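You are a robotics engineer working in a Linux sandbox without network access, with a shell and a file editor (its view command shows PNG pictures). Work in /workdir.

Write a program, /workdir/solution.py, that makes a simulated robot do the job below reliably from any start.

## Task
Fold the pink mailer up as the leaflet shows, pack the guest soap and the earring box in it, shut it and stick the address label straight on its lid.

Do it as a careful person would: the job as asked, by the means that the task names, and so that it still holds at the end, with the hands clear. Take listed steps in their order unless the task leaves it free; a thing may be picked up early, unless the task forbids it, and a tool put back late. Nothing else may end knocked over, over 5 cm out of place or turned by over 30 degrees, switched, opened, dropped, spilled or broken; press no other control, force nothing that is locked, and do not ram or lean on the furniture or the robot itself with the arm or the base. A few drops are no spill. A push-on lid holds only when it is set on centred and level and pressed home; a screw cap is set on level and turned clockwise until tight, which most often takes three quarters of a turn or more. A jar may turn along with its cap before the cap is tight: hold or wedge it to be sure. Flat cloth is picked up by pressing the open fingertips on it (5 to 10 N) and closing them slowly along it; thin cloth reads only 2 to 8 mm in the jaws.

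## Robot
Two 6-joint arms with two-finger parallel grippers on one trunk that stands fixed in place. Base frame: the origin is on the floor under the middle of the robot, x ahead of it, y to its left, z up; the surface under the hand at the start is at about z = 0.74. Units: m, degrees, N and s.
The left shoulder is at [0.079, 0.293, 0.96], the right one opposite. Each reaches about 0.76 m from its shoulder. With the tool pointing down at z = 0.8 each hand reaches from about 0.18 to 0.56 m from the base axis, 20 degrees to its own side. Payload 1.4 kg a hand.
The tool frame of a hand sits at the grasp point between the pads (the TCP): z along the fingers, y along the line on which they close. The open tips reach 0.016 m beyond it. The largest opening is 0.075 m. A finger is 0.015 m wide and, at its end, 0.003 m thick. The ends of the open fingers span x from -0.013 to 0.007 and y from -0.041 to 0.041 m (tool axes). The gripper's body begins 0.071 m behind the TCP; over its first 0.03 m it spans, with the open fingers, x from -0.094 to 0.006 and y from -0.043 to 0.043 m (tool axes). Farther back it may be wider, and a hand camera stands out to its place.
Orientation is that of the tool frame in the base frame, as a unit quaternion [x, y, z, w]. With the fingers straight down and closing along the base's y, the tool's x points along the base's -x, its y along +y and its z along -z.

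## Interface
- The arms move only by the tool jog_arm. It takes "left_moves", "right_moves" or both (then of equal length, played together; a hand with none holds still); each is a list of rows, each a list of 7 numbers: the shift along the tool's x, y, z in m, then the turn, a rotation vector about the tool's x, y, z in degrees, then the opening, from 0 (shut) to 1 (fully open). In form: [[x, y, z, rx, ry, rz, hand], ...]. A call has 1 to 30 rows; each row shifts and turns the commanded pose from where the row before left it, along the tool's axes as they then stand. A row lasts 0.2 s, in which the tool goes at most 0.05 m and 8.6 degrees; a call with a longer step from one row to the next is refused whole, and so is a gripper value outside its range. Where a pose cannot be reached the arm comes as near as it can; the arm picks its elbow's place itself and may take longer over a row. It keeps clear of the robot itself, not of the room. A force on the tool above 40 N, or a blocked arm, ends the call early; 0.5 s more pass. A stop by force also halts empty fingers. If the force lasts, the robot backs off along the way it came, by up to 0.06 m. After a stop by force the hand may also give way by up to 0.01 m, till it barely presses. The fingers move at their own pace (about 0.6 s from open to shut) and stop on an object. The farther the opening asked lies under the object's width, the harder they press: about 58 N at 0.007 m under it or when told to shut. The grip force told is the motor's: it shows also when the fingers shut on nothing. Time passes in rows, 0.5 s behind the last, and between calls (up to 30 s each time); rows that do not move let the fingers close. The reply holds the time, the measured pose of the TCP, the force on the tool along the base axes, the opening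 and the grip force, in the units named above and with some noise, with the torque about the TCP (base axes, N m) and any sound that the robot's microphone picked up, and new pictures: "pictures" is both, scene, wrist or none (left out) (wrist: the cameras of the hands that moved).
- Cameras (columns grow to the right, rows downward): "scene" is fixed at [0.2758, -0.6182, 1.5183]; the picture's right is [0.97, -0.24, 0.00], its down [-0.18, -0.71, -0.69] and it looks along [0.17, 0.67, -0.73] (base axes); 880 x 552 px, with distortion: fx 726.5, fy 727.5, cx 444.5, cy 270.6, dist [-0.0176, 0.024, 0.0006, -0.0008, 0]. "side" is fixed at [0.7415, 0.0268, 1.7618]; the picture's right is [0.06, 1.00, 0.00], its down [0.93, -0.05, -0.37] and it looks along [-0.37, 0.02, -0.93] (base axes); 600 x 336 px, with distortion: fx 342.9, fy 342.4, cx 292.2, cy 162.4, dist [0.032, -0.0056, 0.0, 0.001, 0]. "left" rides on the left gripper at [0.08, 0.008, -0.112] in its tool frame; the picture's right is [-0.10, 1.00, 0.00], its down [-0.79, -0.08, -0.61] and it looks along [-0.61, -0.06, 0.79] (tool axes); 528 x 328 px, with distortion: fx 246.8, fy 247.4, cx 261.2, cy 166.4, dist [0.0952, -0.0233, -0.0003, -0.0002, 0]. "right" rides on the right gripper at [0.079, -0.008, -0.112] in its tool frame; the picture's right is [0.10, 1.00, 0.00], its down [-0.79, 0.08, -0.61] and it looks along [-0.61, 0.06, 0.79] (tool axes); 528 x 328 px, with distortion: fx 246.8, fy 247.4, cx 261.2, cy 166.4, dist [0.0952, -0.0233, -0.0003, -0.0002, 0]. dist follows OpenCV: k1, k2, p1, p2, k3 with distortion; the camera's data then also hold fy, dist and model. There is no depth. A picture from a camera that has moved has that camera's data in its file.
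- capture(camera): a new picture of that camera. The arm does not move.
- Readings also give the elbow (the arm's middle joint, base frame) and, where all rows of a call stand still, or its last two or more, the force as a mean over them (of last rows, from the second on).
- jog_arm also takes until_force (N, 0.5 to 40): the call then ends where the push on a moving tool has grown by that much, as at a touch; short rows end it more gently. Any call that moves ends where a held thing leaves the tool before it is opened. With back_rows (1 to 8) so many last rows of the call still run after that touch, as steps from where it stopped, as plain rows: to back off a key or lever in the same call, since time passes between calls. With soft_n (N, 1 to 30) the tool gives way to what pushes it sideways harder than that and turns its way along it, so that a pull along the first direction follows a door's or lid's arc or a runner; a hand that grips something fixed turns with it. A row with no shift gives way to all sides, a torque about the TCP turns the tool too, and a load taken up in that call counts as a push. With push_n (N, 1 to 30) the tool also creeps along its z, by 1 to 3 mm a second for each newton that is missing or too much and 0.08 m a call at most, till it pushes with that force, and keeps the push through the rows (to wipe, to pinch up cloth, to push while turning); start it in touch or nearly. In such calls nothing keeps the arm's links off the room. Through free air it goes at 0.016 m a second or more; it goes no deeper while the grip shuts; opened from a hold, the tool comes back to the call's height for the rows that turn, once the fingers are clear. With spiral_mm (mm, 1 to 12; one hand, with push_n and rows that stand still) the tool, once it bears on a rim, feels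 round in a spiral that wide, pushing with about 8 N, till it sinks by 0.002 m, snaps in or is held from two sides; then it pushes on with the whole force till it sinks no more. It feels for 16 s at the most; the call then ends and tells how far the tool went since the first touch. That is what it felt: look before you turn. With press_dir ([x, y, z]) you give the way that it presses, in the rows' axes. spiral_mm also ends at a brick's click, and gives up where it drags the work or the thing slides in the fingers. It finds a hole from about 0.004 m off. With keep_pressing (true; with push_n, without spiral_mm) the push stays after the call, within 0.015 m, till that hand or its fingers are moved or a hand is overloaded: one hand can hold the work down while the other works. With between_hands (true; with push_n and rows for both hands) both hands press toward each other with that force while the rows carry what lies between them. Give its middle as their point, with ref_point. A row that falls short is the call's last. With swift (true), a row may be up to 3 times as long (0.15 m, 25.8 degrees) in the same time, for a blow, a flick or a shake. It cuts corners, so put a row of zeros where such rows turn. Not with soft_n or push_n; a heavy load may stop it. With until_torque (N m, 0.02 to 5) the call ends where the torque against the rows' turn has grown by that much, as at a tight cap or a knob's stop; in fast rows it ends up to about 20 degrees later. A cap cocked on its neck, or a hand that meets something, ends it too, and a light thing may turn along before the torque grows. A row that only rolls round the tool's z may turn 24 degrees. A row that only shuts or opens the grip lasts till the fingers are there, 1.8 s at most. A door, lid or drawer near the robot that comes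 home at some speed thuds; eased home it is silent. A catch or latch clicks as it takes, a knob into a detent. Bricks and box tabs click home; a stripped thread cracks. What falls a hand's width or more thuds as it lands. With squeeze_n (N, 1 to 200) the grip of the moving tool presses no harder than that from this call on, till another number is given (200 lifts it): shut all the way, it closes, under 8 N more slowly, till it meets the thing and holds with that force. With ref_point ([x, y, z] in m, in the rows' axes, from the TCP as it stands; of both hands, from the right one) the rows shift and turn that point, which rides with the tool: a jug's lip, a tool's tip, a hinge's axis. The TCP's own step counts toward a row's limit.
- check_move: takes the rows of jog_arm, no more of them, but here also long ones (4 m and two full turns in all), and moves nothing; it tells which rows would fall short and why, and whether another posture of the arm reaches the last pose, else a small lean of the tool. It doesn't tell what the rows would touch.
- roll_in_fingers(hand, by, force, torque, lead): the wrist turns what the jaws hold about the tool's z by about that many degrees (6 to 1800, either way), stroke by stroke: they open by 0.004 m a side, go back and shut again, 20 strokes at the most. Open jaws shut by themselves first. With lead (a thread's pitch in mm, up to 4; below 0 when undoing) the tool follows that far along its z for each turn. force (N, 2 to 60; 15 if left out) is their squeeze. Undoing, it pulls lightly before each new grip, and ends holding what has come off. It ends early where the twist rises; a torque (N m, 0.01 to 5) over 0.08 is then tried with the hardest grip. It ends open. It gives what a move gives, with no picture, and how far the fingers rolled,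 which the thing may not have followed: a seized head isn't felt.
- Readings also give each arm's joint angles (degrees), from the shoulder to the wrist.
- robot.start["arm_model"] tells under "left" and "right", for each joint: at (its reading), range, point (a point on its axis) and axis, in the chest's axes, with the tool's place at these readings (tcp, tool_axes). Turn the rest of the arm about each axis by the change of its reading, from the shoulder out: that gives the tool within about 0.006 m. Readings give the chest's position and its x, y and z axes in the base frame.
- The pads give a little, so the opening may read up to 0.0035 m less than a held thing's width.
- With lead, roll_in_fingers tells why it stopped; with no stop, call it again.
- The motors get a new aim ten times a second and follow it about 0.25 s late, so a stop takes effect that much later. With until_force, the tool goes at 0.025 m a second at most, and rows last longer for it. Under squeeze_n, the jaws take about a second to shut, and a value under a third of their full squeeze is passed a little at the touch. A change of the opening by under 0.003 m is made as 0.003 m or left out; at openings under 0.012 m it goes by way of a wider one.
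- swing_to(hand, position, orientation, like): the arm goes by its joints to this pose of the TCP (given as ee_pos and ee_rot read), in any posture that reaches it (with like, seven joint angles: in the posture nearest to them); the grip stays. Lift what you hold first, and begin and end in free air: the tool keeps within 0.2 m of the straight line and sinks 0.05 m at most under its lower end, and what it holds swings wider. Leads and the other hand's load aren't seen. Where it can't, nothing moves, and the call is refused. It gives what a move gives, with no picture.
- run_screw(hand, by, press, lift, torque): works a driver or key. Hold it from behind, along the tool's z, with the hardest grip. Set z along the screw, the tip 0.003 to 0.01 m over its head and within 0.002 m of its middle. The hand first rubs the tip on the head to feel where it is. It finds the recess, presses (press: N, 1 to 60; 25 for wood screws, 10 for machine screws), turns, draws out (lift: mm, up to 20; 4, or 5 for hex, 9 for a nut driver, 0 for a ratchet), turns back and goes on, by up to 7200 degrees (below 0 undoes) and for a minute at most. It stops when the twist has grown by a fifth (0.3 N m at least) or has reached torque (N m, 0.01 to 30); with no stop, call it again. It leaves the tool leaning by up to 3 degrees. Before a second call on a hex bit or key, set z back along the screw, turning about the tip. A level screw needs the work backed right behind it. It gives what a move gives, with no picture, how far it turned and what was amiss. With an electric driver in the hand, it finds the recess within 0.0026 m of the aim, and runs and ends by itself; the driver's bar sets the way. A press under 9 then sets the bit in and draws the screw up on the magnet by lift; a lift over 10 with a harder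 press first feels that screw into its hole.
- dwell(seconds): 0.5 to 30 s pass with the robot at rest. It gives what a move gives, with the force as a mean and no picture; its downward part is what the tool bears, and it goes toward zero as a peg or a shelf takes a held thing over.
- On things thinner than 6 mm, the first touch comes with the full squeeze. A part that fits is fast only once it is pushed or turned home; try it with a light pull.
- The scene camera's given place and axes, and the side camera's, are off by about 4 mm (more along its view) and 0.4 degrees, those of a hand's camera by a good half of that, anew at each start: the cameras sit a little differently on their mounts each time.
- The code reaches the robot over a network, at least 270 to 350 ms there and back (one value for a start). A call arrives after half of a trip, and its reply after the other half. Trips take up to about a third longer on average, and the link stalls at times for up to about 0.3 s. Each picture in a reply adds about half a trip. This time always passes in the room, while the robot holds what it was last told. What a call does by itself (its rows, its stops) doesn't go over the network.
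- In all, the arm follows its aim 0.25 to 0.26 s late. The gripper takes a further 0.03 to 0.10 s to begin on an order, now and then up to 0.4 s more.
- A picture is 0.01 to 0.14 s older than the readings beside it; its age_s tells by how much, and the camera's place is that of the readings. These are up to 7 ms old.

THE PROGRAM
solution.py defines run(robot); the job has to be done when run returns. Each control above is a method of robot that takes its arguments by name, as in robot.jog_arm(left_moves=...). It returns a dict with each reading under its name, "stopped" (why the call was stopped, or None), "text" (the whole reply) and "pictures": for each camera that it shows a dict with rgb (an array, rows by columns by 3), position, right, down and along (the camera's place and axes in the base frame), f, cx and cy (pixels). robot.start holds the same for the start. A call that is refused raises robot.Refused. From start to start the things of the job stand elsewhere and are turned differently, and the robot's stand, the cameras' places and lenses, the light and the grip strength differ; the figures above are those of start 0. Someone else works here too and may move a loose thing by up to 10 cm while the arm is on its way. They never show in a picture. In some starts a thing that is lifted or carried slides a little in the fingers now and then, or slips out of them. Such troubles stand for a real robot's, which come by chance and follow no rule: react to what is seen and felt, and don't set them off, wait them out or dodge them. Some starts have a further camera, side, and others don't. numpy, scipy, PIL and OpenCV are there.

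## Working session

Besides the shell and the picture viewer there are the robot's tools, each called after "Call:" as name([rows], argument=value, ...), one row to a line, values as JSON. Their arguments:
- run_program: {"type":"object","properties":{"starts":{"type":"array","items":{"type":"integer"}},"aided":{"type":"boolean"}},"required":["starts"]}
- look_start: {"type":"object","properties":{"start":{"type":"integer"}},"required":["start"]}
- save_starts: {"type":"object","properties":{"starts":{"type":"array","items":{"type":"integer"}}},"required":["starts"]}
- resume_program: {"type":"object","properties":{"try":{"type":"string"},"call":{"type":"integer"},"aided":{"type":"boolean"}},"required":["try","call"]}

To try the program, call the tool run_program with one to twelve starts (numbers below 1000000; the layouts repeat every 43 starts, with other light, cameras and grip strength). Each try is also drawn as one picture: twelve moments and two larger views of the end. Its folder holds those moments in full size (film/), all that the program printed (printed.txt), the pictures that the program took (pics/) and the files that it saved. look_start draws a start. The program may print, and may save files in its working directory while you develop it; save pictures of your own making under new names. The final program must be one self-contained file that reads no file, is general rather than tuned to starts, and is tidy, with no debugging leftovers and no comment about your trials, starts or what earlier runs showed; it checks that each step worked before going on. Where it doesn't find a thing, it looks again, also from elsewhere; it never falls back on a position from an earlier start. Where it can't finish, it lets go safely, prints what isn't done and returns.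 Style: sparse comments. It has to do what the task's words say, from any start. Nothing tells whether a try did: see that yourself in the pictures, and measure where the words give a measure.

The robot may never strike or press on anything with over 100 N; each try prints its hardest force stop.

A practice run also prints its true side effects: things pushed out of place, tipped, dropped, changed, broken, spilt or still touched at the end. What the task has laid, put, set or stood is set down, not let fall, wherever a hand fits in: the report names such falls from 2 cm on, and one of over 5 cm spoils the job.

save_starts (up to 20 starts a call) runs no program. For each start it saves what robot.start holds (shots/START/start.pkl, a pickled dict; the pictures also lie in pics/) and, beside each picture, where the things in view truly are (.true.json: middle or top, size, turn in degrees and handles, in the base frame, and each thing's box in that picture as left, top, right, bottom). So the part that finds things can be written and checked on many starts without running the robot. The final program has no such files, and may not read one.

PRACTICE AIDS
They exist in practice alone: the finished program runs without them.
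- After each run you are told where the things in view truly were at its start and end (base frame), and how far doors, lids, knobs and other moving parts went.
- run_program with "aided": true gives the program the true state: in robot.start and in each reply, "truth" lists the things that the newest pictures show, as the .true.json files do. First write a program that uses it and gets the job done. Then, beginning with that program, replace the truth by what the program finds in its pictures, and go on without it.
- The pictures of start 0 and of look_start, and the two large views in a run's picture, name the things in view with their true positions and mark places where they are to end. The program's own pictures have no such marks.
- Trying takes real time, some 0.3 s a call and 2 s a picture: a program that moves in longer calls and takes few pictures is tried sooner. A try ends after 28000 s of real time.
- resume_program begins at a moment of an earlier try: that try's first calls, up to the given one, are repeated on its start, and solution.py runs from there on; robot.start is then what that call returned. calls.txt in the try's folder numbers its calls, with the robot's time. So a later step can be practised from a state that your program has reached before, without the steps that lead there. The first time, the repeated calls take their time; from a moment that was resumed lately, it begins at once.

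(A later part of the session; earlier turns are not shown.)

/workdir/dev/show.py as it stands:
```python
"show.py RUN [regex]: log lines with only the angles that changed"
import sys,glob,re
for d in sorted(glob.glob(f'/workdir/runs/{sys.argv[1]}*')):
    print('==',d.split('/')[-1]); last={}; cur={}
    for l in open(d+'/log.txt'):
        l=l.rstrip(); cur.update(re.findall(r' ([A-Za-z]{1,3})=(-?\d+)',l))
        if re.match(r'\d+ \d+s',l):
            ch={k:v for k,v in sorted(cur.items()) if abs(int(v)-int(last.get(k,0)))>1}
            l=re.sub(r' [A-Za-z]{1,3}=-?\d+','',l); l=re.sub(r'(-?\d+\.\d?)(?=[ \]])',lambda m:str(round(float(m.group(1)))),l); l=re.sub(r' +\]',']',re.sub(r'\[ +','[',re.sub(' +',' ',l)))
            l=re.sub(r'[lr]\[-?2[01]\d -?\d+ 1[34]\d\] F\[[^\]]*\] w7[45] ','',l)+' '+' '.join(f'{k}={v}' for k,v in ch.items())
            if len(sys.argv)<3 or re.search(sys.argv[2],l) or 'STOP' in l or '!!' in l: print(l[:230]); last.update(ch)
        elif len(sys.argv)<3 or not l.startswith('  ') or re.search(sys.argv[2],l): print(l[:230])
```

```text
truly, parts that move: pink mailer left front ear turns from 90 (shut) to 0 (open) degrees: -0 at the start, -76.8 to 172 on the way, 88.3 at the end; pink mailer right front ear turns from 90 (shut) to 0 (open) degrees: -0 at the start, -76.8 to 172 on the way, 95.3 at the end; pink mailer front wall turns from 90 (shut) to 0 (open) degrees: 0 at the start, -0.1 to 161.3 on the way, 86.3 at the end; pink mailer left outer wall turns from 90 (shut) to 0 (open) degrees: -0 at the start, -0 to 90.5 on the way, 50.1 at the end; pink mailer left wall top turns from 90 (shut) to 0 (open) degrees: -0 at the start, -0 to 61.2 on the way, 34.3 at the end; pink mailer left inner wall turns from 90 (shut) to 0 (open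) degrees: -0 at the start, -0 to 123.2 on the way, 69.7 at the end; pink mailer right inner wall turns from 90 (shut) to 0 (open) degrees: -0 at the start, -0 to 131.9 on the way, 73.6 at the end; pink mailer right wall top turns from 90 (shut) to 0 (open) degrees: -0 at the start, -0 to 61.9 on the way, 35 at the end

start 13: the program ran to its end; ended at 431 s after 147 calls; force stops 1, the hardest at 53 N; side effects: none; picture: runs/041_start13/film.png
truly, at the start (base frame, m): pink mailer middle [0.351, 0.052, 0.741], turned -112.0 degrees; guest soap middle [0.466, 0.409, 0.749], turned 110.0 degrees; pink mailer inside top [0.354, 0.051, 0.743], turned -112.0 degrees; earring box middle [0.607, 0.202, 0.749], turned 167.0 degrees; address label middle [0.523, -0.252, 0.815], turned -118.0 degrees; pink mailer left front ear middle [0.317, 0.186, 0.741], turned to -0.0 degrees (shut 90.0, open 0.0); pink mailer left outer wall middle [0.396, 0.167, 0.741], turned to -0.0 degrees (shut 90.0, open 0.0); pink mailer left wall top middle [0.409, 0.199, 0.741], turned to -0.0 degrees (shut 90.0, open 0.0); pink mailer left inner wall middle [0.421, 0.23, 0.741], turned to -0.0 degrees (shut 90.0, open 0.0); pink mailer front wall middle [0.275, 0.082, 0.741], turned to 0.0 degrees (shut 90.0, open 0.0); pink mailer left back ear middle [0.467, 0.127, 0.741], turned to 0.0 degrees (shut 90.0, open 0.0); pink mailer right front ear middle [0.234, -0.023, 0.741], turned to -0.0 degrees (shut 90.0, open 0.0); pink mailer right outer wall middle [0.305, -0.063, 0.741], turned to -0.0 degrees (shut 90.0, open 0.0); pink mailer right wall top middle [0.292, -0.095, 0.741], turned to -0.0 degrees (shut 90.0, open 0.0); pink mailer right inner wall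 middle [0.28, -0.125, 0.741], turned to -0.0 degrees (shut 90.0, open 0.0); pink mailer back wall middle [0.427, 0.022, 0.741], turned to -0.0 degrees (shut 90.0, open 0.0)
truly, at the end (base frame, m): pink mailer middle [0.367, -0.041, 0.756], turned -116.0 degrees; guest soap middle [0.466, 0.409, 0.749], turned 110.0 degrees; earring box middle [0.607, 0.202, 0.749], turned 167.0 degrees; address label middle [0.517, -0.254, 0.815], turned -113.0 degrees; pink mailer left front ear middle [0.385, 0.052, 0.797], turned to 85.4 degrees (shut 90.0, open 0.0); pink mailer right wall top middle [0.318, -0.171, 0.799], turned to 34.4 degrees (shut 90.0, open 0.0); pink mailer right inner wall middle [0.334, -0.151, 0.817], turned to 71.5 degrees (shut 90.0, open 0.0); pink mailer left inner wall middle [0.43, 0.048, 0.819], turned to 71.0 degrees (shut 90.0, open 0.0); pink mailer left wall top middle [0.437, 0.074, 0.803], turned to 33.7 degrees (shut 90.0, open 0.0); pink mailer left outer wall middle [0.422, 0.059, 0.778], turned to 49.3 degrees (shut 90.0, open 0.0); pink mailer right outer wall middle [0.322, -0.147, 0.776], turned to 43.4 degrees (shut 90.0, open 0.0); pink mailer front wall middle [0.325, -0.02, 0.8], turned to 79.3 degrees (shut 90.0, open 0.0); pink mailer right back ear middle [0.386, -0.154, 0.774], turned to 80.9 degrees (shut 90.0, open 0.0); pink mailer right lid wing middle [0.457, -0.2, 0.787], turned to -0.3 degrees (shut 90.0, open 0.0); pink mailer right front ear middle [0.306, -0.111, 0.796], turned to 89.3 degrees (shut 90.0, open 0.0); pink mailer left back ear middle [0.467, 0.013, 0.774], turned to 85.6 degrees (shut 90.0, open 0.0)
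truly, parts that move: pink mailer left front ear turns from 90 (shut) to 0 (open) degrees: -0 at the start, -43 to 172 on the way, 85.4 at the end; pink mailer left outer wall turns from 90 (shut) to 0 (open) degrees: -0 at the start, -0 to 90.6 on the way, 49.3 at the end; pink mailer left wall top turns from 90 (shut) to 0 (open) degrees: -0 at the start, -0 to 59.8 on the way, 33.7 at the end; pink mailer left inner wall turns from 90 (shut) to 0 (open) degrees: -0 at the start, -0 to 126.8 on the way, 71 at the end; pink mailer front wall turns from 90 (shut) to 0 (open) degrees: 0 at the start, -0.3 to 150.5 on the way, 79.3 at the end; pink mailer left back ear turns from 90 (shut) to 0 (open) degrees: 0 at the start, 0 to 172 on the way, 85.6 at the end; pink mailer right front ear turns from 90 (shut) to 0 (open) degrees: -0 at the start, -43 to 172 on the way, 89.3 at the end; pink mailer right outer wall turns from 90 (shut) to 0 (open) degrees: -0 at the start, -0 to 90.5 on the way, 43.4 at the end

start 0: the program ran to its end; ended at 215 s after 83 calls; force stops 1, the hardest at 40 N; side effects: none; picture: runs/041_start0/film.png
truly, at the start (base frame, m): pink mailer middle [0.386, -0.06, 0.741], turned -70.0 degrees; guest soap middle [0.367, 0.275, 0.749], turned 19.0 degrees; pink mailer inside top [0.39, -0.059, 0.743], turned -70.0 degrees; earring box middle [0.305, 0.379, 0.749], turned 116.0 degrees; address label middle [0.536, -0.235, 0.815], turned -65.0 degrees; pink mailer left inner wall middle [0.319, 0.119, 0.741], turned to -0.0 degrees (shut 90.0, open 0.0); pink mailer left wall top middle [0.331, 0.088, 0.741], turned to -0.0 degrees (shut 90.0, open 0.0); pink mailer left outer wall middle [0.343, 0.056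, 0.741], turned to -0.0 degrees (shut 90.0, open 0.0); pink mailer left back ear middle [0.422, 0.073, 0.741], turned to 0.0 degrees (shut 90.0, open 0.0); pink mailer front wall middle [0.309, -0.089, 0.741], turned to 0.0 degrees (shut 90.0, open 0.0); pink mailer left front ear middle [0.271, 0.017, 0.741], turned to -0.0 degrees (shut 90.0, open 0.0); pink mailer left lid wing middle [0.502, 0.094, 0.741], turned to 0.0 degrees (shut 90.0, open 0.0); pink mailer right front ear middle [0.35, -0.194, 0.741], turned to -0.0 degrees (shut 90.0, open 0.0); pink mailer back wall middle [0.463, -0.032, 0.741], turned to -0.0 degrees (shut 90.0, open 0.0); pink mailer right outer wall middle [0.429, -0.176, 0.741], turned to -0.0 degrees (shut 90.0, open 0.0); pink mailer lid middle [0.538, -0.004, 0.741], turned to -0.0 degrees (shut 90.0, open 0.0)
truly, at the end (base frame, m): pink mailer middle [0.4, -0.02, 0.742], turned -84.0 degrees; guest soap middle [0.367, 0.275, 0.749], turned 19.0 degrees; pink mailer inside top [0.404, -0.019, 0.743], turned -84.0 degrees; earring box middle [0.305, 0.379, 0.749], turned 116.0 degrees; address label middle [0.519, -0.237, 0.815], turned -73.0 degrees; pink mailer left inner wall middle [0.382, 0.168, 0.753], turned to 19.6 degrees (shut 90.0, open 0.0); pink mailer right inner wall middle [0.418, -0.21, 0.742], turned to -0.0 degrees (shut 90.0, open 0.0); pink mailer left wall top middle [0.385, 0.138, 0.742], turned to 3.2 degrees (shut 90.0, open 0.0); pink mailer right wall top middle [0.415, -0.177, 0.742], turned to -0.0 degrees (shut 90.0, open 0.0); pink mailer right front ear middle [0.331, -0.139, 0.742], turned to 0.0 degrees (shut 90.0, open 0.0); pink mailer left outer wall middle [0.388, 0.104, 0.742], turned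 to 0.0 degrees (shut 90.0, open 0.0); pink mailer right outer wall middle [0.412, -0.143, 0.742], turned to 0.0 degrees (shut 90.0, open 0.0); pink mailer left front ear middle [0.309, 0.085, 0.742], turned to 0.0 degrees (shut 90.0, open 0.0); pink mailer left back ear middle [0.469, 0.1, 0.742], turned to 0.0 degrees (shut 90.0, open 0.0); pink mailer right back ear middle [0.491, -0.124, 0.742], turned to 0.0 degrees (shut 90.0, open 0.0); label feeder middle [0.567, -0.222, 0.777], turned -73.0 degrees
truly, parts that move: pink mailer left inner wall turns from 90 (shut) to 0 (open) degrees: -0 at the start, -0 to 46.8 on the way, 19.6 at the end; pink mailer left wall top turns from 90 (shut) to 0 (open) degrees: -0 at the start, -0 to 18 on the way, 3.2 at the end; pink mailer left outer wall turns from 90 (shut) to 0 (open) degrees: -0 at the start, -0 to -0 on the way, 0 at the end; pink mailer left back ear turns from 90 (shut) to 0 (open) degrees: 0 at the start, 0 to 0 on the way, 0 at the end; pink mailer front wall turns from 90 (shut) to 0 (open) degrees: 0 at the start, 0 to 0 on the way, 0 at the end; pink mailer left front ear turns from 90 (shut) to 0 (open) degrees: -0 at the start, -0 to -0 on the way, 0 at the end; pink mailer left lid wing turns from 90 (shut) to 0 (open) degrees: 0 at the start, 0 to 0 on the way, 0 at the end; pink mailer right front ear turns from 90 (shut) to 0 (open) degrees: -0 at the start, -0 to -0 on the way, 0 at the end

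start 6: the program ran to its end; ended at 329 s after 105 calls; force stops 1, the hardest at 42 N; side effects: order label is still touched; picture: runs/041_start6/film.png
truly, at the start (base frame, m): pink mailer middle [0.46, 0.02, 0.741], turned -66.0 degrees; guest soap middle [0.545, 0.398, 0.749], turned 137.0 degrees; pink mailer inside top [0.464, 0.021, 0.743], turned -66.0 degrees; earring box middle [0.434, 0.327, 0.749], turned -9.0 degrees; address label middle [0.409, -0.36, 0.815], turned -68.0 degrees; pink mailer right front ear middle [0.432, -0.116, 0.741], turned to -0.0 degrees (shut 90.0, open 0.0); pink mailer front wall middle [0.385, -0.014, 0.741], turned to 0.0 degrees (shut 90.0, open 0.0); pink mailer left inner wall middle [0.383, 0.194, 0.741], turned to -0.0 degrees (shut 90.0, open 0.0); pink mailer right outer wall middle [0.51, -0.094, 0.741], turned to -0.0 degrees (shut 90.0, open 0.0); pink mailer left wall top middle [0.396, 0.164, 0.741], turned to -0.0 degrees (shut 90.0, open 0.0); pink mailer left front ear middle [0.341, 0.09, 0.741], turned to -0.0 degrees (shut 90.0, open 0.0); pink mailer right wall top middle [0.524, -0.125, 0.741], turned to -0.0 degrees (shut 90.0, open 0.0); pink mailer left outer wall middle [0.41, 0.133, 0.741], turned to -0.0 degrees (shut 90.0, open 0.0); pink mailer right inner wall middle [0.537, -0.155, 0.741], turned to -0.0 degrees (shut 90.0, open 0.0); label feeder middle [0.456, -0.342, 0.777], turned -68.0 degrees; pink mailer left back ear middle [0.488, 0.155, 0.741], turned to 0.0 degrees (shut 90.0, open 0.0)
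truly, at the end (base frame, m): pink mailer middle [0.441, 0.011, 0.779], turned -78.0 degrees; guest soap middle [0.545, 0.398, 0.749], turned 137.0 degrees; earring box middle [0.434, 0.327, 0.749], turned -9.0 degrees; address label middle [0.431, -0.224, 0.855], turned 46.0 degrees; pink mailer left wall top middle [0.449, 0.148, 0.814], turned to 31.4 degrees (shut 90.0, open 0.0); pink mailer left inner wall middle [0.466, 0.124, 0.825], turned to 72.2 degrees (shut 90.0, open 0.0); pink mailer left front ear middle [0.421, 0.1, 0.828], turned to 86.5 degrees (shut 90.0, open 0.0); pink mailer right inner wall middle [0.491, -0.17, 0.789], turned to 16.1 degrees (shut 90.0, open 0.0); pink mailer left outer wall middle [0.434, 0.125, 0.795], turned to 51.9 degrees (shut 90.0, open 0.0); pink mailer right front ear middle [0.46, -0.081, 0.829], turned to 79.2 degrees (shut 90.0, open 0.0); pink mailer right wall top middle [0.475, -0.143, 0.78], turned to 7.4 degrees (shut 90.0, open 0.0); pink mailer right outer wall middle [0.467, -0.11, 0.78], turned to 0.9 degrees (shut 90.0, open 0.0); pink mailer left back ear middle [0.485, 0.114, 0.764], turned to 86.2 degrees (shut 90.0, open 0.0); label feeder middle [0.457, -0.342, 0.777], turned -68.0 degrees; pink mailer front wall middle [0.422, 0.007, 0.841], turned to 76.8 degrees (shut 90.0, open 0.0); pink mailer right back ear middle [0.523, -0.062, 0.765], turned to 92.2 degrees (shut 90.0, open 0.0)
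truly, parts that move: pink mailer right front ear turns from 90 (shut) to 0 (open) degrees: -0 at the start, -76.5 to 172 on the way, 79.2 at the end; pink mailer front wall turns from 90 (shut) to 0 (open) degrees: 0 at the start, -0.4 to 161.3 on the way, 76.8 at the end; pink mailer left inner wall turns from 90 (shut) to 0 (open) degrees: -0 at the start, -0 to 126.1 on the way, 72.2 at the end; pink mailer right outer wall turns from 90 (shut) to 0 (open) degrees: -0 at the start, -0 to 3.3 on the way, 0.9 at the end; pink mailer left wall top turns from 90 (shut) to 0 (open) degrees: -0 at the start, -0 to 57.5 on the way, 31.4 at the end; pink mailer left front ear turns from 90 (shut) to 0 (open) degrees: -0 at the start, -76.5 to 172 on the way, 86.5 at the end; pink mailer right wall top turns from 90 (shut) to 0 (open) degrees: -0 at the start, -0.1 to 25 on the way, 7.4 at the end; pink mailer left outer wall turns from 90 (shut) to 0 (open) degrees: -0 at the start, -0 to 90.5 on the way, 51.9 at the end

start 1: the program ran to its end; ended at 9 s after 3 calls; force stops 0; side effects: none; picture: runs/041_start1/film.png
truly, at the start (base frame, m): pink mailer middle [0.285, -0.017, 0.741], turned -102.0 degrees; guest soap middle [0.574, 0.233, 0.749], turned 175.0 degrees; pink mailer inside top [0.289, -0.018, 0.743], turned -102.0 degrees; earring box middle [0.431, 0.361, 0.749], turned 165.0 degrees; address label middle [0.378, -0.335, 0.815], turned -123.0 degrees; pink mailer left inner wall middle [0.323, 0.169, 0.741], turned to -0.0 degrees (shut 90.0, open 0.0); pink mailer back wall middle [0.365, -0.034, 0.741], turned to -0.0 degrees (shut 90.0, open 0.0); pink mailer left wall top middle [0.317, 0.137, 0.741], turned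 to -0.0 degrees (shut 90.0, open 0.0); pink mailer right back ear middle [0.341, -0.144, 0.741], turned to 0.0 degrees (shut 90.0, open 0.0); pink mailer left outer wall middle [0.31, 0.104, 0.741], turned to -0.0 degrees (shut 90.0, open 0.0); pink mailer right outer wall middle [0.26, -0.139, 0.741], turned to -0.0 degrees (shut 90.0, open 0.0); pink mailer left back ear middle [0.386, 0.076, 0.741], turned to 0.0 degrees (shut 90.0, open 0.0); pink mailer right wall top middle [0.253, -0.172, 0.741], turned to -0.0 degrees (shut 90.0, open 0.0); pink mailer lid middle [0.444, -0.05, 0.741], turned to -0.0 degrees (shut 90.0, open 0.0); pink mailer front wall middle [0.205, -0.001, 0.741], turned to 0.0 degrees (shut 90.0, open 0.0); pink mailer right lid wing middle [0.423, -0.153, 0.741], turned to 0.0 degrees (shut 90.0, open 0.0)
truly, at the end (base frame, m): pink mailer middle [0.285, -0.017, 0.741], turned -102.0 degrees; guest soap middle [0.574, 0.233, 0.749], turned 175.0 degrees; pink mailer inside top [0.289, -0.018, 0.743], turned -102.0 degrees; earring box middle [0.431, 0.361, 0.749], turned 165.0 degrees; address label middle [0.378, -0.335, 0.815], turned -123.0 degrees; pink mailer left front ear middle [0.229, 0.109, 0.741], turned to -0.0 degrees (shut 90.0, open 0.0); pink mailer right wall top middle [0.253, -0.172, 0.741], turned to -0.0 degrees (shut 90.0, open 0.0); pink mailer right inner wall middle [0.246, -0.204, 0.741], turned to -0.0 degrees (shut 90.0, open 0.0); pink mailer right front ear middle [0.183, -0.111, 0.741], turned to -0.0 degrees (shut 90.0, open 0.0); pink mailer right outer wall middle [0.26, -0.139, 0.741], turned to -0.0 degrees (shut 90.0, open 0.0); pink mailer left outer wall middle [0.31, 0.104, 0.741], turned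 to -0.0 degrees (shut 90.0, open 0.0); pink mailer left wall top middle [0.317, 0.137, 0.741], turned to -0.0 degrees (shut 90.0, open 0.0); pink mailer left inner wall middle [0.323, 0.169, 0.741], turned to -0.0 degrees (shut 90.0, open 0.0); pink mailer front wall middle [0.205, -0.001, 0.741], turned to 0.0 degrees (shut 90.0, open 0.0); pink mailer right back ear middle [0.341, -0.144, 0.741], turned to 0.0 degrees (shut 90.0, open 0.0); pink mailer left back ear middle [0.386, 0.076, 0.741], turned to 0.0 degrees (shut 90.0, open 0.0)
truly, parts that move: pink mailer left inner wall turns from 90 (shut) to 0 (open) degrees: -0 at the start, -0 to -0 on the way, -0 at the end; pink mailer back wall turns from 90 (shut) to 0 (open) degrees: -0 at the start, -0 to -0 on the way, -0 at the end; pink mailer left wall top turns from 90 (shut) to 0 (open) degrees: -0 at the start, -0 to -0 on the way, -0 at the end; pink mailer right back ear turns from 90 (shut) to 0 (open) degrees: 0 at the start, 0 to 0 on the way, 0 at the end; pink mailer left outer wall turns from 90 (shut) to 0 (open) degrees: -0 at the start, -0 to -0 on the way, -0 at the end; pink mailer right outer wall turns from 90 (shut) to 0 (open) degrees: -0 at the start, -0 to -0 on the way, -0 at the end; pink mailer left back ear turns from 90 (shut) to 0 (open) degrees: 0 at the start, 0 to 0 on the way, 0 at the end; pink mailer right wall top turns from 90 (shut) to 0 (open) degrees: -0 at the start, -0 to -0 on the way, -0 at the end

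start 25: the program ran to its end; ended at 9 s after 3 calls; force stops 0; side effects: none; picture: runs/041_start25/film.png
truly, at the start (base frame, m): pink mailer middle [0.292, 0.095, 0.741], turned -88.0 degrees; guest soap middle [0.449, 0.282, 0.749], turned -14.0 degrees; pink mailer inside top [0.296, 0.095, 0.743], turned -88.0 degrees; earring box middle [0.393, 0.404, 0.749], turned 20.0 degrees; address label middle [0.536, -0.273, 0.815], turned -125.0 degrees; pink mailer right outer wall middle [0.295, -0.029, 0.741], turned to -0.0 degrees (shut 90.0, open 0.0); pink mailer right wall top middle [0.296, -0.063, 0.741], turned to -0.0 degrees (shut 90.0, open 0.0); pink mailer right front ear middle [0.214, -0.02, 0.741], turned to -0.0 degrees (shut 90.0, open 0.0); pink mailer right inner wall middle [0.297, -0.096, 0.741], turned to -0.0 degrees (shut 90.0, open 0.0); pink mailer right back ear middle [0.375, -0.015, 0.741], turned to 0.0 degrees (shut 90.0, open 0.0); pink mailer front wall middle [0.21, 0.093, 0.741], turned to 0.0 degrees (shut 90.0, open 0.0); pink mailer back wall middle [0.374, 0.097, 0.741], turned to -0.0 degrees (shut 90.0, open 0.0); pink mailer left inner wall middle [0.286, 0.286, 0.741], turned to -0.0 degrees (shut 90.0, open 0.0); pink mailer right lid wing middle [0.457, -0.005, 0.741], turned to 0.0 degrees (shut 90.0, open 0.0); pink mailer left wall top middle [0.287, 0.253, 0.741], turned to -0.0 degrees (shut 90.0, open 0.0); pink mailer left outer wall middle [0.288, 0.219, 0.741], turned to -0.0 degrees (shut 90.0, open 0.0)
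truly, at the end (base frame, m): pink mailer middle [0.292, 0.095, 0.741], turned -88.0 degrees; guest soap middle [0.449, 0.282, 0.749], turned -14.0 degrees; pink mailer inside top [0.296, 0.095, 0.743], turned -88.0 degrees; earring box middle [0.393, 0.404, 0.749], turned 20.0 degrees; address label middle [0.536, -0.273, 0.815], turned -125.0 degrees; pink mailer right front ear middle [0.214, -0.02, 0.741], turned to -0.0 degrees (shut 90.0, open 0.0); pink mailer left front ear middle [0.208, 0.205, 0.741], turned to -0.0 degrees (shut 90.0, open 0.0); pink mailer left wall top middle [0.287, 0.253, 0.741], turned to -0.0 degrees (shut 90.0, open 0.0); pink mailer left outer wall middle [0.288, 0.219, 0.741], turned to -0.0 degrees (shut 90.0, open 0.0); pink mailer left inner wall middle [0.286, 0.286, 0.741], turned to -0.0 degrees (shut 90.0, open 0.0); pink mailer right outer wall middle [0.295, -0.029, 0.741], turned to -0.0 degrees (shut 90.0, open 0.0); pink mailer right wall top middle [0.296, -0.063, 0.741], turned to -0.0 degrees (shut 90.0, open 0.0); pink mailer right inner wall middle [0.297, -0.096, 0.741], turned to -0.0 degrees (shut 90.0, open 0.0); pink mailer front wall middle [0.21, 0.093, 0.741], turned to 0.0 degrees (shut 90.0, open 0.0); pink mailer left back ear middle [0.369, 0.21, 0.741], turned to 0.0 degrees (shut 90.0, open 0.0); pink mailer right back ear middle [0.375, -0.015, 0.741], turned to 0.0 degrees (shut 90.0, open 0.0)
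truly, parts that move: pink mailer right outer wall turns from 90 (shut) to 0 (open) degrees: -0 at the start, -0 to -0 on the way, -0 at the end; pink mailer right wall top turns from 90 (shut) to 0 (open) degrees: -0 at the start, -0 to -0 on the way, -0 at the end; pink mailer right front ear turns from 90 (shut) to 0 (open) degrees: -0 at the start, -0 to -0 on the way, -0 at the end; pink mailer right inner wall turns from 90 (shut) to 0 (open) degrees: -0 at the start, -0 to -0 on the way, -0 at the end; pink mailer right back ear turns from 90 (shut) to 0 (open) degrees: 0 at the start, 0 to 0 on the way, 0 at the end; pink mailer front wall turns from 90 (shut) to 0 (open) degrees: 0 at the start, 0 to 0 on the way, 0 at the end; pink mailer back wall turns from 90 (shut) to 0 (open) degrees: -0 at the start, -0 to -0 on the way, -0 at the end; pink mailer left inner wall turns from 90 (shut) to 0 (open) degrees: -0 at the start, -0 to -0 on the way, -0 at the end

start 61: the program ran to its end; ended at 393 s after 127 calls; force stops 1, the hardest at 50 N; side effects: order label is still touched; picture: runs/041_start61/film.png
truly, at the start (base frame, m): pink mailer middle [0.361, -0.016, 0.741], turned -96.0 degrees; guest soap middle [0.591, 0.206, 0.749], turned 6.0 degrees; pink mailer inside top [0.365, -0.017, 0.743], turned -96.0 degrees; earring box middle [0.331, 0.255, 0.749], turned -107.0 degrees; address label middle [0.414, -0.447, 0.815], turned -123.0 degrees; pink mailer left inner wall middle [0.381, 0.174, 0.741], turned to -0.0 degrees (shut 90.0, open 0.0); pink mailer right outer wall middle [0.348, -0.14, 0.741], turned to -0.0 degrees (shut 90.0, open 0.0); pink mailer left wall top middle [0.378, 0.141, 0.741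], turned to -0.0 degrees (shut 90.0, open 0.0); pink mailer right front ear middle [0.269, -0.12, 0.741], turned to -0.0 degrees (shut 90.0, open 0.0); pink mailer right wall top middle [0.344, -0.173, 0.741], turned to -0.0 degrees (shut 90.0, open 0.0); pink mailer left outer wall middle [0.374, 0.107, 0.741], turned to -0.0 degrees (shut 90.0, open 0.0); pink mailer right inner wall middle [0.341, -0.206, 0.741], turned to -0.0 degrees (shut 90.0, open 0.0); pink mailer left front ear middle [0.293, 0.104, 0.741], turned to -0.0 degrees (shut 90.0, open 0.0); pink mailer right back ear middle [0.429, -0.137, 0.741], turned to 0.0 degrees (shut 90.0, open 0.0); pink mailer front wall middle [0.28, -0.008, 0.741], turned to 0.0 degrees (shut 90.0, open 0.0); pink mailer left back ear middle [0.453, 0.087, 0.741], turned to 0.0 degrees (shut 90.0, open 0.0)
truly, at the end (base frame, m): pink mailer middle [0.379, -0.066, 0.775], turned -99.0 degrees; guest soap middle [0.591, 0.206, 0.749], turned 6.0 degrees; pink mailer inside top [0.383, -0.067, 0.774], turned -99.0 degrees; earring box middle [0.331, 0.255, 0.749], turned -107.0 degrees; address label middle [0.326, -0.241, 0.862], turned -133.0 degrees; pink mailer right wall top middle [0.393, -0.201, 0.814], turned to 32.9 degrees (shut 90.0, open 0.0); pink mailer right inner wall middle [0.407, -0.176, 0.826], turned to 71.0 degrees (shut 90.0, open 0.0); pink mailer right front ear middle [0.361, -0.156, 0.822], turned to 87.5 degrees (shut 90.0, open 0.0); pink mailer right outer wall middle [0.378, -0.18, 0.793], turned to 51.7 degrees (shut 90.0, open 0.0); pink mailer left front ear middle [0.388, 0.024, 0.822], turned to 87.7 degrees (shut 90.0, open 0.0); pink mailer left wall top middle [0.43, 0.066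, 0.81], turned to 34.8 degrees (shut 90.0, open 0.0); pink mailer left outer wall middle [0.41, 0.046, 0.791], turned to 43.7 degrees (shut 90.0, open 0.0); pink mailer left inner wall middle [0.438, 0.039, 0.824], turned to 70.6 degrees (shut 90.0, open 0.0); pink mailer right back ear middle [0.432, -0.169, 0.764], turned to 81.5 degrees (shut 90.0, open 0.0); pink mailer front wall middle [0.356, -0.063, 0.835], turned to 80.1 degrees (shut 90.0, open 0.0); pink mailer left back ear middle [0.461, 0.019, 0.764], turned to 73.3 degrees (shut 90.0, open 0.0)
truly, parts that move: pink mailer left inner wall turns from 90 (shut) to 0 (open) degrees: -0 at the start, -0 to 130.1 on the way, 70.6 at the end; pink mailer right outer wall turns from 90 (shut) to 0 (open) degrees: -0 at the start, -0 to 90.5 on the way, 51.7 at the end; pink mailer left wall top turns from 90 (shut) to 0 (open) degrees: -0 at the start, -0 to 61.9 on the way, 34.8 at the end; pink mailer right front ear turns from 90 (shut) to 0 (open) degrees: -0 at the start, -60.8 to 172 on the way, 87.5 at the end; pink mailer right wall top turns from 90 (shut) to 0 (open) degrees: -0 at the start, -0 to 61.4 on the way, 32.9 at the end; pink mailer left outer wall turns from 90 (shut) to 0 (open) degrees: -0 at the start, -0 to 90.5 on the way, 43.7 at the end; pink mailer right inner wall turns from 90 (shut) to 0 (open) degrees: -0 at the start, -0 to 132 on the way, 71 at the end; pink mailer left front ear turns from 90 (shut) to 0 (open) degrees: -0 at the start, -60.8 to 172 on the way, 87.7 at the end

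start 63: the program ran to its end; ended at 341 s after 111 calls; force stops 0; side effects: order label is still touched; picture: runs/041_start63/film.png
truly, at the start (base frame, m): pink mailer middle [0.438, 0.045, 0.741], turned -86.0 degrees; guest soap middle [0.679, 0.219, 0.749], turned 51.0 degrees; pink mailer inside top [0.442, 0.046, 0.743], turned -86.0 degrees; earring box middle [0.375, 0.306, 0.749], turned -77.0 degrees; address label middle [0.61, -0.24, 0.815], turned -64.0 degrees; pink mailer left front ear middle [0.349, 0.152, 0.741], turned to -0.0 degrees (shut 90.0, open 0.0); pink mailer left outer wall middle [0.429, 0.169, 0.741], turned to -0.0 degrees (shut 90.0, open 0.0); pink mailer left wall top middle [0.426, 0.203, 0.741], turned to -0.0 degrees (shut 90.0, open 0.0); pink mailer left inner wall middle [0.424, 0.236, 0.741], turned to -0.0 degrees (shut 90.0, open 0.0); pink mailer front wall middle [0.356, 0.039, 0.741], turned to 0.0 degrees (shut 90.0, open 0.0); pink mailer left back ear middle [0.51, 0.163, 0.741], turned to 0.0 degrees (shut 90.0, open 0.0); pink mailer right front ear middle [0.365, -0.073, 0.741], turned to -0.0 degrees (shut 90.0, open 0.0); pink mailer back wall middle [0.52, 0.051, 0.741], turned to -0.0 degrees (shut 90.0, open 0.0); pink mailer right outer wall middle [0.446, -0.078, 0.741], turned to -0.0 degrees (shut 90.0, open 0.0); pink mailer right wall top middle [0.449, -0.112, 0.741], turned to -0.0 degrees (shut 90.0, open 0.0); pink mailer left lid wing middle [0.592, 0.161, 0.741], turned to 0.0 degrees (shut 90.0, open 0.0)
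truly, at the end (base frame, m): pink mailer middle [0.368, -0.072, 0.776], turned -87.0 degrees; guest soap middle [0.679, 0.219, 0.749], turned 51.0 degrees; earring box middle [0.375, 0.306, 0.749], turned -77.0 degrees; address label middle [0.379, -0.29, 0.864], turned 44.0 degrees; pink mailer left wall top middle [0.394, 0.063, 0.813], turned to 33.6 degrees (shut 90.0, open 0.0); pink mailer left front ear middle [0.359, 0.019, 0.823], turned to 87.7 degrees (shut 90.0, open 0.0); pink mailer left inner wall middle [0.406, 0.037, 0.825], turned to 71.5 degrees (shut 90.0, open 0.0); pink mailer left outer wall middle [0.377, 0.042, 0.793], turned to 49.6 degrees (shut 90.0, open 0.0); pink mailer right wall top middle [0.408, -0.202, 0.814], turned to 37.8 degrees (shut 90.0, open 0.0); pink mailer right front ear middle [0.368, -0.163, 0.823], turned to 87.3 degrees (shut 90.0, open 0.0); pink mailer right outer wall middle [0.389, -0.183, 0.793], turned to 50.9 degrees (shut 90.0, open 0.0); pink mailer right inner wall middle [0.417, -0.174, 0.825], turned to 67.5 degrees (shut 90.0, open 0.0); pink mailer left back ear middle [0.43, 0.022, 0.764], turned to 90.1 degrees (shut 90.0, open 0.0); pink mailer right back ear middle [0.44, -0.161, 0.764], turned to 81.3 degrees (shut 90.0, open 0.0); pink mailer front wall middle [0.345, -0.073, 0.835], turned to 80.2 degrees (shut 90.0, open 0.0); pink mailer left lid wing middle [0.512, 0.04, 0.742], turned to 0.0 degrees (shut 90.0, open 0.0)
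truly, parts that move: pink mailer left front ear turns from 90 (shut) to 0 (open) degrees: -0 at the start, -77.7 to 172 on the way, 87.7 at the end; pink mailer left outer wall turns from 90 (shut) to 0 (open) degrees: -0 at the start, -0 to 90.5 on the way, 49.6 at the end; pink mailer left wall top turns from 90 (shut) to 0 (open) degrees: -0 at the start, -0 to 60 on the way, 33.6 at the end; pink mailer left inner wall turns from 90 (shut) to 0 (open) degrees: -0 at the start, -0 to 128.5 on the way, 71.5 at the end; pink mailer front wall turns from 90 (shut) to 0 (open) degrees: 0 at the start, -0.3 to 161.5 on the way, 80.2 at the end; pink mailer left back ear turns from 90 (shut) to 0 (open) degrees: 0 at the start, 0 to 172 on the way, 90.1 at the end; pink mailer right front ear turns from 90 (shut) to 0 (open) degrees: -0 at the start, -77.7 to 172 on the way, 87.3 at the end; pink mailer back wall turns from 90 (shut) to 0 (open) degrees: -0 at the start, -0 to 89.8 on the way, 89.4 at the end
```

```bash
cd /workdir; for n in 20 18 4 13 0 6 1 25 61 63; do echo "== $n $(tail -1 runs/041_start$n/log.txt)"; grep -E 'TROUBLE|END|locked|FREE|STOP|!!' runs/041_start$n/log.txt | sed -E 's/ [A-Za-z]{1,3}=-?[0-9]+//g; s/  +/ /g' | cut -c1-210; done
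```

```text
== 20 wall 1194
47 146s fold_front:285 l[-33.6 2.6 33.5] F[-3 -4 10] w23.9 r[28.1 18.8 6.9] F[2 1 7] w0.0 M(7,3,-2) STOP row 6 (left hand): the force on the tool passed its limit at 46 
TROUBLE fold_front stopped in row 6 (left hand): the force on the tool passed its limit at 46 N (the readings are from after the stop); the commanded pose is now the measured one ['fold_front:285', 'run:154', '
 locked False
 locked False
 FREE True
== 18 wall 1327
TROUBLE fold_front the front wall did not come up ['fold_front:282']
59 180s fold_front:285 l[-32.7 4. 34.2] F[-1 -2 10] w27.4 r[26.9 25. 4. ] F[ 2 -2 4] w0.0 M(-12,0,2) STOP row 6 (left hand): the force on the tool passed its limit at 54 
TROUBLE fold_front stopped in row 6 (left hand): the force on the tool passed its limit at 54 N (the readings are from after the stop); the commanded pose is now the measured one ['fold_front:285', 'run:154', '
 locked False
 locked False
 FREE True
== 4 wall 1590
TROUBLE fold_front the front wall did not come up ['fold_front:282']
 locked False
91 298s roll_side:364 r[72.1 8. 22.5] F[0 0 1] w39.6 M(-4,-1,0) STOP row 12 (right hand): the held thing left the tool; the commanded
 locked False
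 FREE True
== 13 wall 1850
TROUBLE fold_front the front wall did not come up ['fold_front:282']
TROUBLE fold_front the front wall did not come up ['fold_front:282']
65 201s fold_front:285 l[-34.3 1.2 35. ] F[-1 -1 7] w24.6 r[27.6 22.6 7.9] F[0 4 7] w0.0 M(10,-16,-2) STOP row 6 (left hand): the force on the tool passed its limit at 53 
TROUBLE fold_front stopped in row 6 (left hand): the force on the tool passed its limit at 53 N (the readings are from after the stop); the commanded pose is now the measured one ['fold_front:285', 'run:154', '
 locked False
 locked False
 FREE False
== 0 wall 733
41 114s catch:201 r[188.9 19.7 15.9] F[-2 -1 3] w74.6 M(-2,-1,-1) label(224,110,71,17,t0) STOP row 11 (right hand): the force on the tool passed its limit at 4
TROUBLE lift_side stopped in row 11 (right hand): the force on the tool passed its limit at 40 N (the readings are from after the stop); the commanded pose is now the measured one ['lift_side:296', 'catch:201',
END gave up lift_side
 FREE False
== 6 wall 1245
TROUBLE fold_front the front wall did not come up ['fold_front:282']
82 273s roll_side:365 l[-76.2 8.9 22.2] F[ 0 -2 1] w34.9 M(-7,-2,1) STOP row 1 (left hand): the held thing left the tool; the commanded p
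 locked False
91 296s roll_side:357 r[222.5 15.5 61.6] F[ 1 -1 1] w0.0 M(-8,-3,1) STOP row 13 (right hand): the force on the tool passed its limit at 4
TROUBLE walls stopped in row 13 (right hand): the force on the tool passed its limit at 42 N (the readings are from after the stop); the commanded pose is now the measured one ['walls:33', 'roll_side:357', 'run
 FREE True
== 1 wall 33
3 9s calibrate:141 l[-125.2 -109.2 106.5] F[1 3 0] w75.0 r[152.8 -48.5 104.7] F[-2 6 0] w75.0 M(-4,-4,-3) !! right hand out of reac: row 11 (row 11: the arm would meet the robot's body; short by 0.006 m and 4.0
 raise Blocked(why)
core.Blocked: row 11 (row 11: the arm would meet the robot's body; short by 0.006 m and 4.0 degrees)
== 25 wall 20
3 9s calibrate:141 l[-144.7 -85.2 107.2] F[0 2 0] w74.9 r[ 131.7 -100.2 104.8] F[-2 3 -1] w74.9 M(-1,2,-0) !! left hand out of reach: row 12 (row 12: the arm would meet the robot's body; short by 0.009 m and 7.
 raise Blocked(why)
core.Blocked: row 12 (row 12: the arm would meet the robot's body; short by 0.009 m and 7.0 degrees)
== 61 wall 1648
TROUBLE fold_front the front wall did not come up ['fold_front:282']
TROUBLE fold_front the front wall did not come up ['fold_front:282']
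61 194s fold_front:285 l[-23.9 11.5 35.3] F[0 0 5] w27.0 r[30.6 23.8 4.3] F[1 0 5] w0.0 M(-9,-1,2) STOP row 7 (left hand): the force on the tool passed its limit at 50 
TROUBLE fold_front stopped in row 7 (left hand): the force on the tool passed its limit at 50 N (the readings are from after the stop); the commanded pose is now the measured one ['fold_front:285', 'run:154', '
 locked False
 locked False
 FREE True
== 63 wall 1330
 locked False
 locked False
 FREE True
```

```bash
cd /workdir; python3 dev/show.py 041_start18 | cut -c1-190 | head -110
```

```text
== 041_start18
1 2s calibrate:141 l[-164 -59 169] F[3 5 1] w75 r[175 -26 170] F[-2 2 1] w75 M(-6,-9,-0) 
2 5s calibrate:141 l[-180 20 111] F[1 0 2] w75 r[171 57 111] F[0 0 2] w75 M(-3,-8,0) 
3 10s calibrate:141 l[-108 -124 108] F[0 3 0] w75 r[135 -95 108] F[-1 3 -2] w75 M(-2,-4,1) 
4 14s calibrate:141 l[-171 -45 99] F[-2 -1 1] w75 r[176 0 98] F[1 -1 2] w75 M(-4,-5,1) 
5 17s slide:490 l[-86 -9 6] F[-3 -2 17] w0 r[87 3 4] F[2 -4 8] w0 M(-10,-1,2) 
6 19s slide:497 l[-92 40 7] F[-1 -1 7] w0 r[77 62 3] F[4 -7 10] w0 M(-15,33,9) 
7 21s slide:501 l[-91 41 7] F[-3 -2 10] w0 r[72 73 4] F[0 -1 2] w0 M(-15,34,9) 
8 22s slide:501 l[-89 29 6] F[-1 0 14] w0 r[67 80 4] F[1 -1 2] w0 M(-15,34,9) 
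9 25s slide:505 l[-89 29 32] F[-1 1 -1] w0 r[69 82 31] F[0 -1 -2] w0 M(-15,34,9) 
10 28s clear:179 M(-9,-14,1) 
11 30s clear:179 M(-11,0,2) 
12 30s attempt:10 M(-11,0,2) 
13 34s lift_side:293 r[47 16 3] F[1 -1 14] w0 M(-11,0,2) 
14 38s catch:201 l[-189 22 4] F[1 2 14] w75 M(-11,0,2) 
15 42s lift_side:298 l[-144 22 61] F[-5 -3 2] w75 r[47 14 4] F[2 -2 11] w0 M(-9,0,2) LI=46 LT=18
16 43s lift_side:301 l[-147 23 80] F[0 0 -3] w75 r[49 15 3] F[0 1 14] w0 M(-9,0,2) LI=19 LT=3
17 47s clear:179 M(-8,-1,2) 
18 47s attempt:10 M(-11,0,2) 
19 52s lift_side:293 l[-48 15 6] F[-3 -2 24] w0 M(-11,0,2) 
20 55s catch:201 r[188 25 0] F[0 1 7] w75 M(-11,0,2) 
21 59s lift_side:298 l[-47 14 6] F[-1 1 19] w0 r[145 25 56] F[4 0 3] w75 M(-11,0,2) RI=53 RT=14
22 61s lift_side:301 l[-49 14 6] F[-2 -2 18] w0 r[148 25 76] F[-1 -1 -2] w75 M(-11,0,2) RI=23 RT=2
23 64s clear:179 M(-12,-1,2) 
24 64s attempt:10 M(-11,0,2) 
25 69s fold_back_ear:232 l[-46 76 5] F[-3 -1 24] w0 M(-11,0,2) 
26 73s catch:201 r[107 77 0] F[0 -1 5] w75 M(-11,0,2) 
27 77s fold_back_ear:243 l[-46 75 5] F[-1 0 22] w0 r[88 77 44] F[5 3 7] w36 M(-11,0,2) RBE=66
28 80s fold_back_ear:245 l[-46 76 6] F[-2 -1 20] w0 r[44 74 8] F[3 0 13] w25 M(-11,0,2) RBE=172
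29 82s let_up:225 l[-46 76 6] F[-1 -2 21] w0 r[105 78 68] F[-1 1 -2] w25 M(-11,0,2) RBE=92
30 87s clear:179 M(-12,-2,3) 
31 87s attempt:10 M(-11,0,2) 
32 91s fold_back_ear:232 r[47 77 1] F[1 0 20] w0 M(-11,0,2) 
33 95s catch:201 l[-108 75 5] F[0 0 15] w75 M(-11,0,2) 
34 99s fold_back_ear:243 l[-88 74 50] F[-5 1 8] w36 r[46 76 2] F[0 0 15] w0 M(-11,0,2) LBE=62
35 102s fold_back_ear:245 l[-68 67 8] F[-10 -5 19] w26 r[54 76 1] F[4 -2 19] w0 M(2,-1,4) LBE=-0
36 105s let_up:225 l[-104 78 74] F[0 0 -2] w25 r[54 76 1] F[2 -1 22] w0 M(2,-1,4) LBE=12
37 109s clear:179 M(2,-2,3) 
38 109s attempt:10 M(-11,1,2) 
39 114s fold_back_ear:232 r[46 77 1] F[0 1 17] w0 M(-11,1,2) 
40 118s fold_back_ear:243 l[-75 78 46] F[-4 -7 2] w35 r[48 77 1] F[-1 -3 15] w0 M(-11,1,2) LBE=83
41 120s fold_back_ear:245 l[-43 74 14] F[-6 -4 18] w25 r[48 77 1] F[-1 2 16] w0 M(-11,1,2) LBE=172
42 122s let_up:225 l[-103 76 71] F[1 3 -2] w25 r[48 77 2] F[-1 -1 13] w0 M(-11,1,2) LBE=92
43 127s clear:179 M(-9,-1,2) 
44 127s attempt:10 M(-11,1,2) 
45 131s fold_front:255 r[26 80 0] F[-1 3 18] w0 M(-11,1,2) 
46 135s catch:201 l[-46 -84 5] F[1 2 21] w75 M(-11,1,2) 
47 140s fold_front:266 l[-40 -19 129] F[2 2 -2] w75 r[26 80 0] F[-2 3 16] w0 M(-12,2,1,t1) 
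48 144s fold_front:270 l[-36 -68 30] F[-3 -2 1] w75 r[28 81 0] F[-1 -1 15] w0 M(-12,2,1,t1) 
49 148s fold_front:273 r[31 25 1] F[2 -1 19] w0 M(-10,2,1) B=2
50 150s fold_front:279 l[-34 -4 62] F[-2 -3 0] w30 r[32 22 0] F[-1 3 20] w0 M(-11,1,2) 
TROUBLE fold_front the front wall did not come up ['fold_front:282']
51 154s clear:179 M(-9,-0,2,t2) 
52 154s attempt:10 M(-11,1,2,t2) 
53 158s fold_front:255 r[25 80 0] F[1 -3 16] w0 M(-11,1,2,t2) 
54 162s catch:201 l[-48 -85 5] F[2 1 21] w75 M(-11,0,2,t1) 
55 167s fold_front:266 l[-44 -27 127] F[4 3 -1] w75 r[26 80 1] F[-1 3 17] w0 M(-11,14,1,t41) B=41 F=6 LW=2 RW=2
56 172s fold_front:270 l[-36 -68 30] F[-2 -3 2] w75 r[27 81 1] F[0 0 14] w0 M(-11,1,1,t10) B=10 F=1
57 175s fold_front:273 r[31 25 1] F[0 2 21] w0 M(-8,0,1) F=8
58 178s fold_front:279 l[-37 -14 56] F[-4 -6 2] w30 r[28 32 1] F[-2 1 16] w0 M(-15,15,-5) B=12 F=94
59 180s fold_front:285 l[-33 4 34] F[-1 -2 10] w27 r[27 25 4] F[2 -2 4] w0 M(-12,0,2) STOP row 6 (left hand): the force on the tool passed its limit at 54 F=151 LFE=-43 LW=0 RFE=-43 RW=0
TROUBLE fold_front stopped in row 6 (left hand): the force on the tool passed its limit at 54 N (the readings are from after the stop); the commanded pose is now the measured one ['fold_fron
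60 184s clear:179 M(-6,35,-6,t12) F=80 LFE=-19 RFE=-19
61 186s settle:550 M(-6,35,-6,t12) 
62 187s settle:550 M(-6,35,-6,t12) 
63 187s attempt:10 M(-12,-2,2,t12) 
64 191s fold_front_ear:305 l[-191 -91 140] F[0 -4 -1] w75 r[48 15 2] F[1 0 18] w0 M(-12,-4,2) 
65 198s fold_front_ear:315 l[-62 -42 31] F[-2 -3 2] w29 M(-14,-1,1) F=82 LFE=147
66 201s fold_front_ear:315 l[-56 -47 27] F[0 6 0] w8 M(-13,-2,2) F=89 LFE=172
67 204s fold_front_ear:318 l[-110 -49 80] F[0 1 -2] w54 M(-13,-2,2) F=76 LFE=94
68 208s clear:179 l[-188 -90 139] F[0 -4 -2] w75 M(-11,-2,2,t13) 
69 208s attempt:10 M(-12,-2,2,t13) 
70 213s fold_front_ear:305 l[-47 14 5] F[-2 -2 24] w0 M(-13,-3,2) LFE=92
71 221s fold_front_ear:315 r[57 -52 30] F[2 0 1] w7 M(-12,-2,2) F=90 RFE=172
72 224s fold_front_ear:318 r[111 -51 82] F[0 0 -3] w59 M(-12,-2,2) F=76 RFE=93
73 228s clear:179 l[-185 -88 138] F[1 5 0] w75 M(-13,-1,2,t13) 
74 228s attempt:10 M(-12,-2,2,t13) 
75 233s take_back_ear:326 l[-88 89 34] F[-2 -8 2] w2 M(-12,-3,2,t13) LBE=90
76 239s raise_back:339 l[-88 62 45] F[1 2 2] w2 M(-12,-4,2) B=35
77 244s take_back_ear:326 r[89 67 46] F[1 1 3] w2 M(-13,-2,2) RBE=90
78 246s raise_back:342 l[-89 28 74] F[2 4 -3] w36 M(-13,-2,2) 
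79 253s raise_back:344 l[-190 -91 140] F[1 3 -1] w75 r[88 24 40] F[-2 -1 10] w2 M(-13,1,3) B=90
80 257s roll_side:357 l[-236 1 8] F[1 -3 2] w0 M(-13,-1,2) 
81 263s roll_side:361 l[-76 4 57] F[-1 -4 4] w66 M(-10,-1,3) LBE=98 LI=51 LT=32 LW=91
82 267s roll_side:364 l[-75 5 19] F[1 1 1] w35 M(-9,-1,3) LBE=92 LFE=89 LI=119 LT=34 RBE=92
83 270s roll_side:365 l[-87 6 18] F[4 3 1] w8 M(-9,-1,3) LBE=90 LI=123 LT=56
84 271s lock_side:376 l[-87 6 18] F[1 -1 0] w10 M(-9,-1,3) 
85 273s lock_side:376 l[-88 2 14] F[0 0 10] w9 M(-9,-1,3) 
86 276s lock_side:376 l[-88 0 11] F[0 3 14] w9 M(-9,-1,3) LI=121 LT=58
87 278s lock_side:376 l[-89 -4 5] F[2 4 12] w9 M(-9,-1,3) F=78
88 279s lock_side:379 l[-87 1 8] F[1 1 14] w8 M(-9,-1,3) 
   locked False
89 282s let_go:384 r[86 -36 82] F[-3 2 -2] w30 M(-10,-0,4) 
90 286s walls:32 M(-10,-0,3,t1) LT=60
91 290s roll_side:357 r[238 0 8] F[0 -2 3] w0 M(-12,-3,2,t1) 
92 296s roll_side:361 r[77 4 59] F[3 -2 4] w67 M(-12,-3,2) RI=62 RT=18 RW=90
93 300s roll_side:364 r[76 7 19] F[2 -1 2] w34 M(-13,-3,2) RFE=90 RI=131 RT=21
94 303s roll_side:365 r[89 7 17] F[-2 1 -1] w8 M(-13,-3,2) RBE=90 RI=122 RT=57
95 305s lock_side:376 r[89 7 17] F[-2 2 1] w9 M(-13,-3,2) F=80 LI=119 RI=120 RT=59
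96 307s lock_side:376 r[89 3 15] F[-3 3 6] w9 M(-13,-3,2) 
97 309s lock_side:376 r[89 2 13] F[-3 3 13] w9 M(-13,-3,2) 
98 311s lock_side:376 r[91 -2 10] F[-3 4 15] w9 M(-13,-3,2) RT=61
99 313s lock_side:379 r[89 3 12] F[-1 1 18] w8 M(-13,-3,2) 
   locked False
100 316s let_go:384 l[-97 -37 71] F[3 5 0] w24 M(-14,-4,2) LFE=86 LI=81 LT=36 LW=77
101 318s let_go:384 r[102 -42 72] F[-2 3 -2] w24 M(17,-43,-2,t17) LBE=86 LI=77 LW=52 RI=116 RT=48
102 322s clear:179 l[-193 -84 140] F[0 -5 -2] w75 M(39,-36,10,t42) B=43 LI=70 LT=34 LW=50 RFE=88 RI=71 RT=33 RW=52
103 322s attempt:10 M(-11,2,2,t42) 
   plan [ 2.6  9.  -3.6] [ 9.7 -2.4  1. ] [420. -25.] -90
104 326s label_look:50 r[1 -28 131] F[-1 4 0] w75 M(-298,-219,31,t42) 
```

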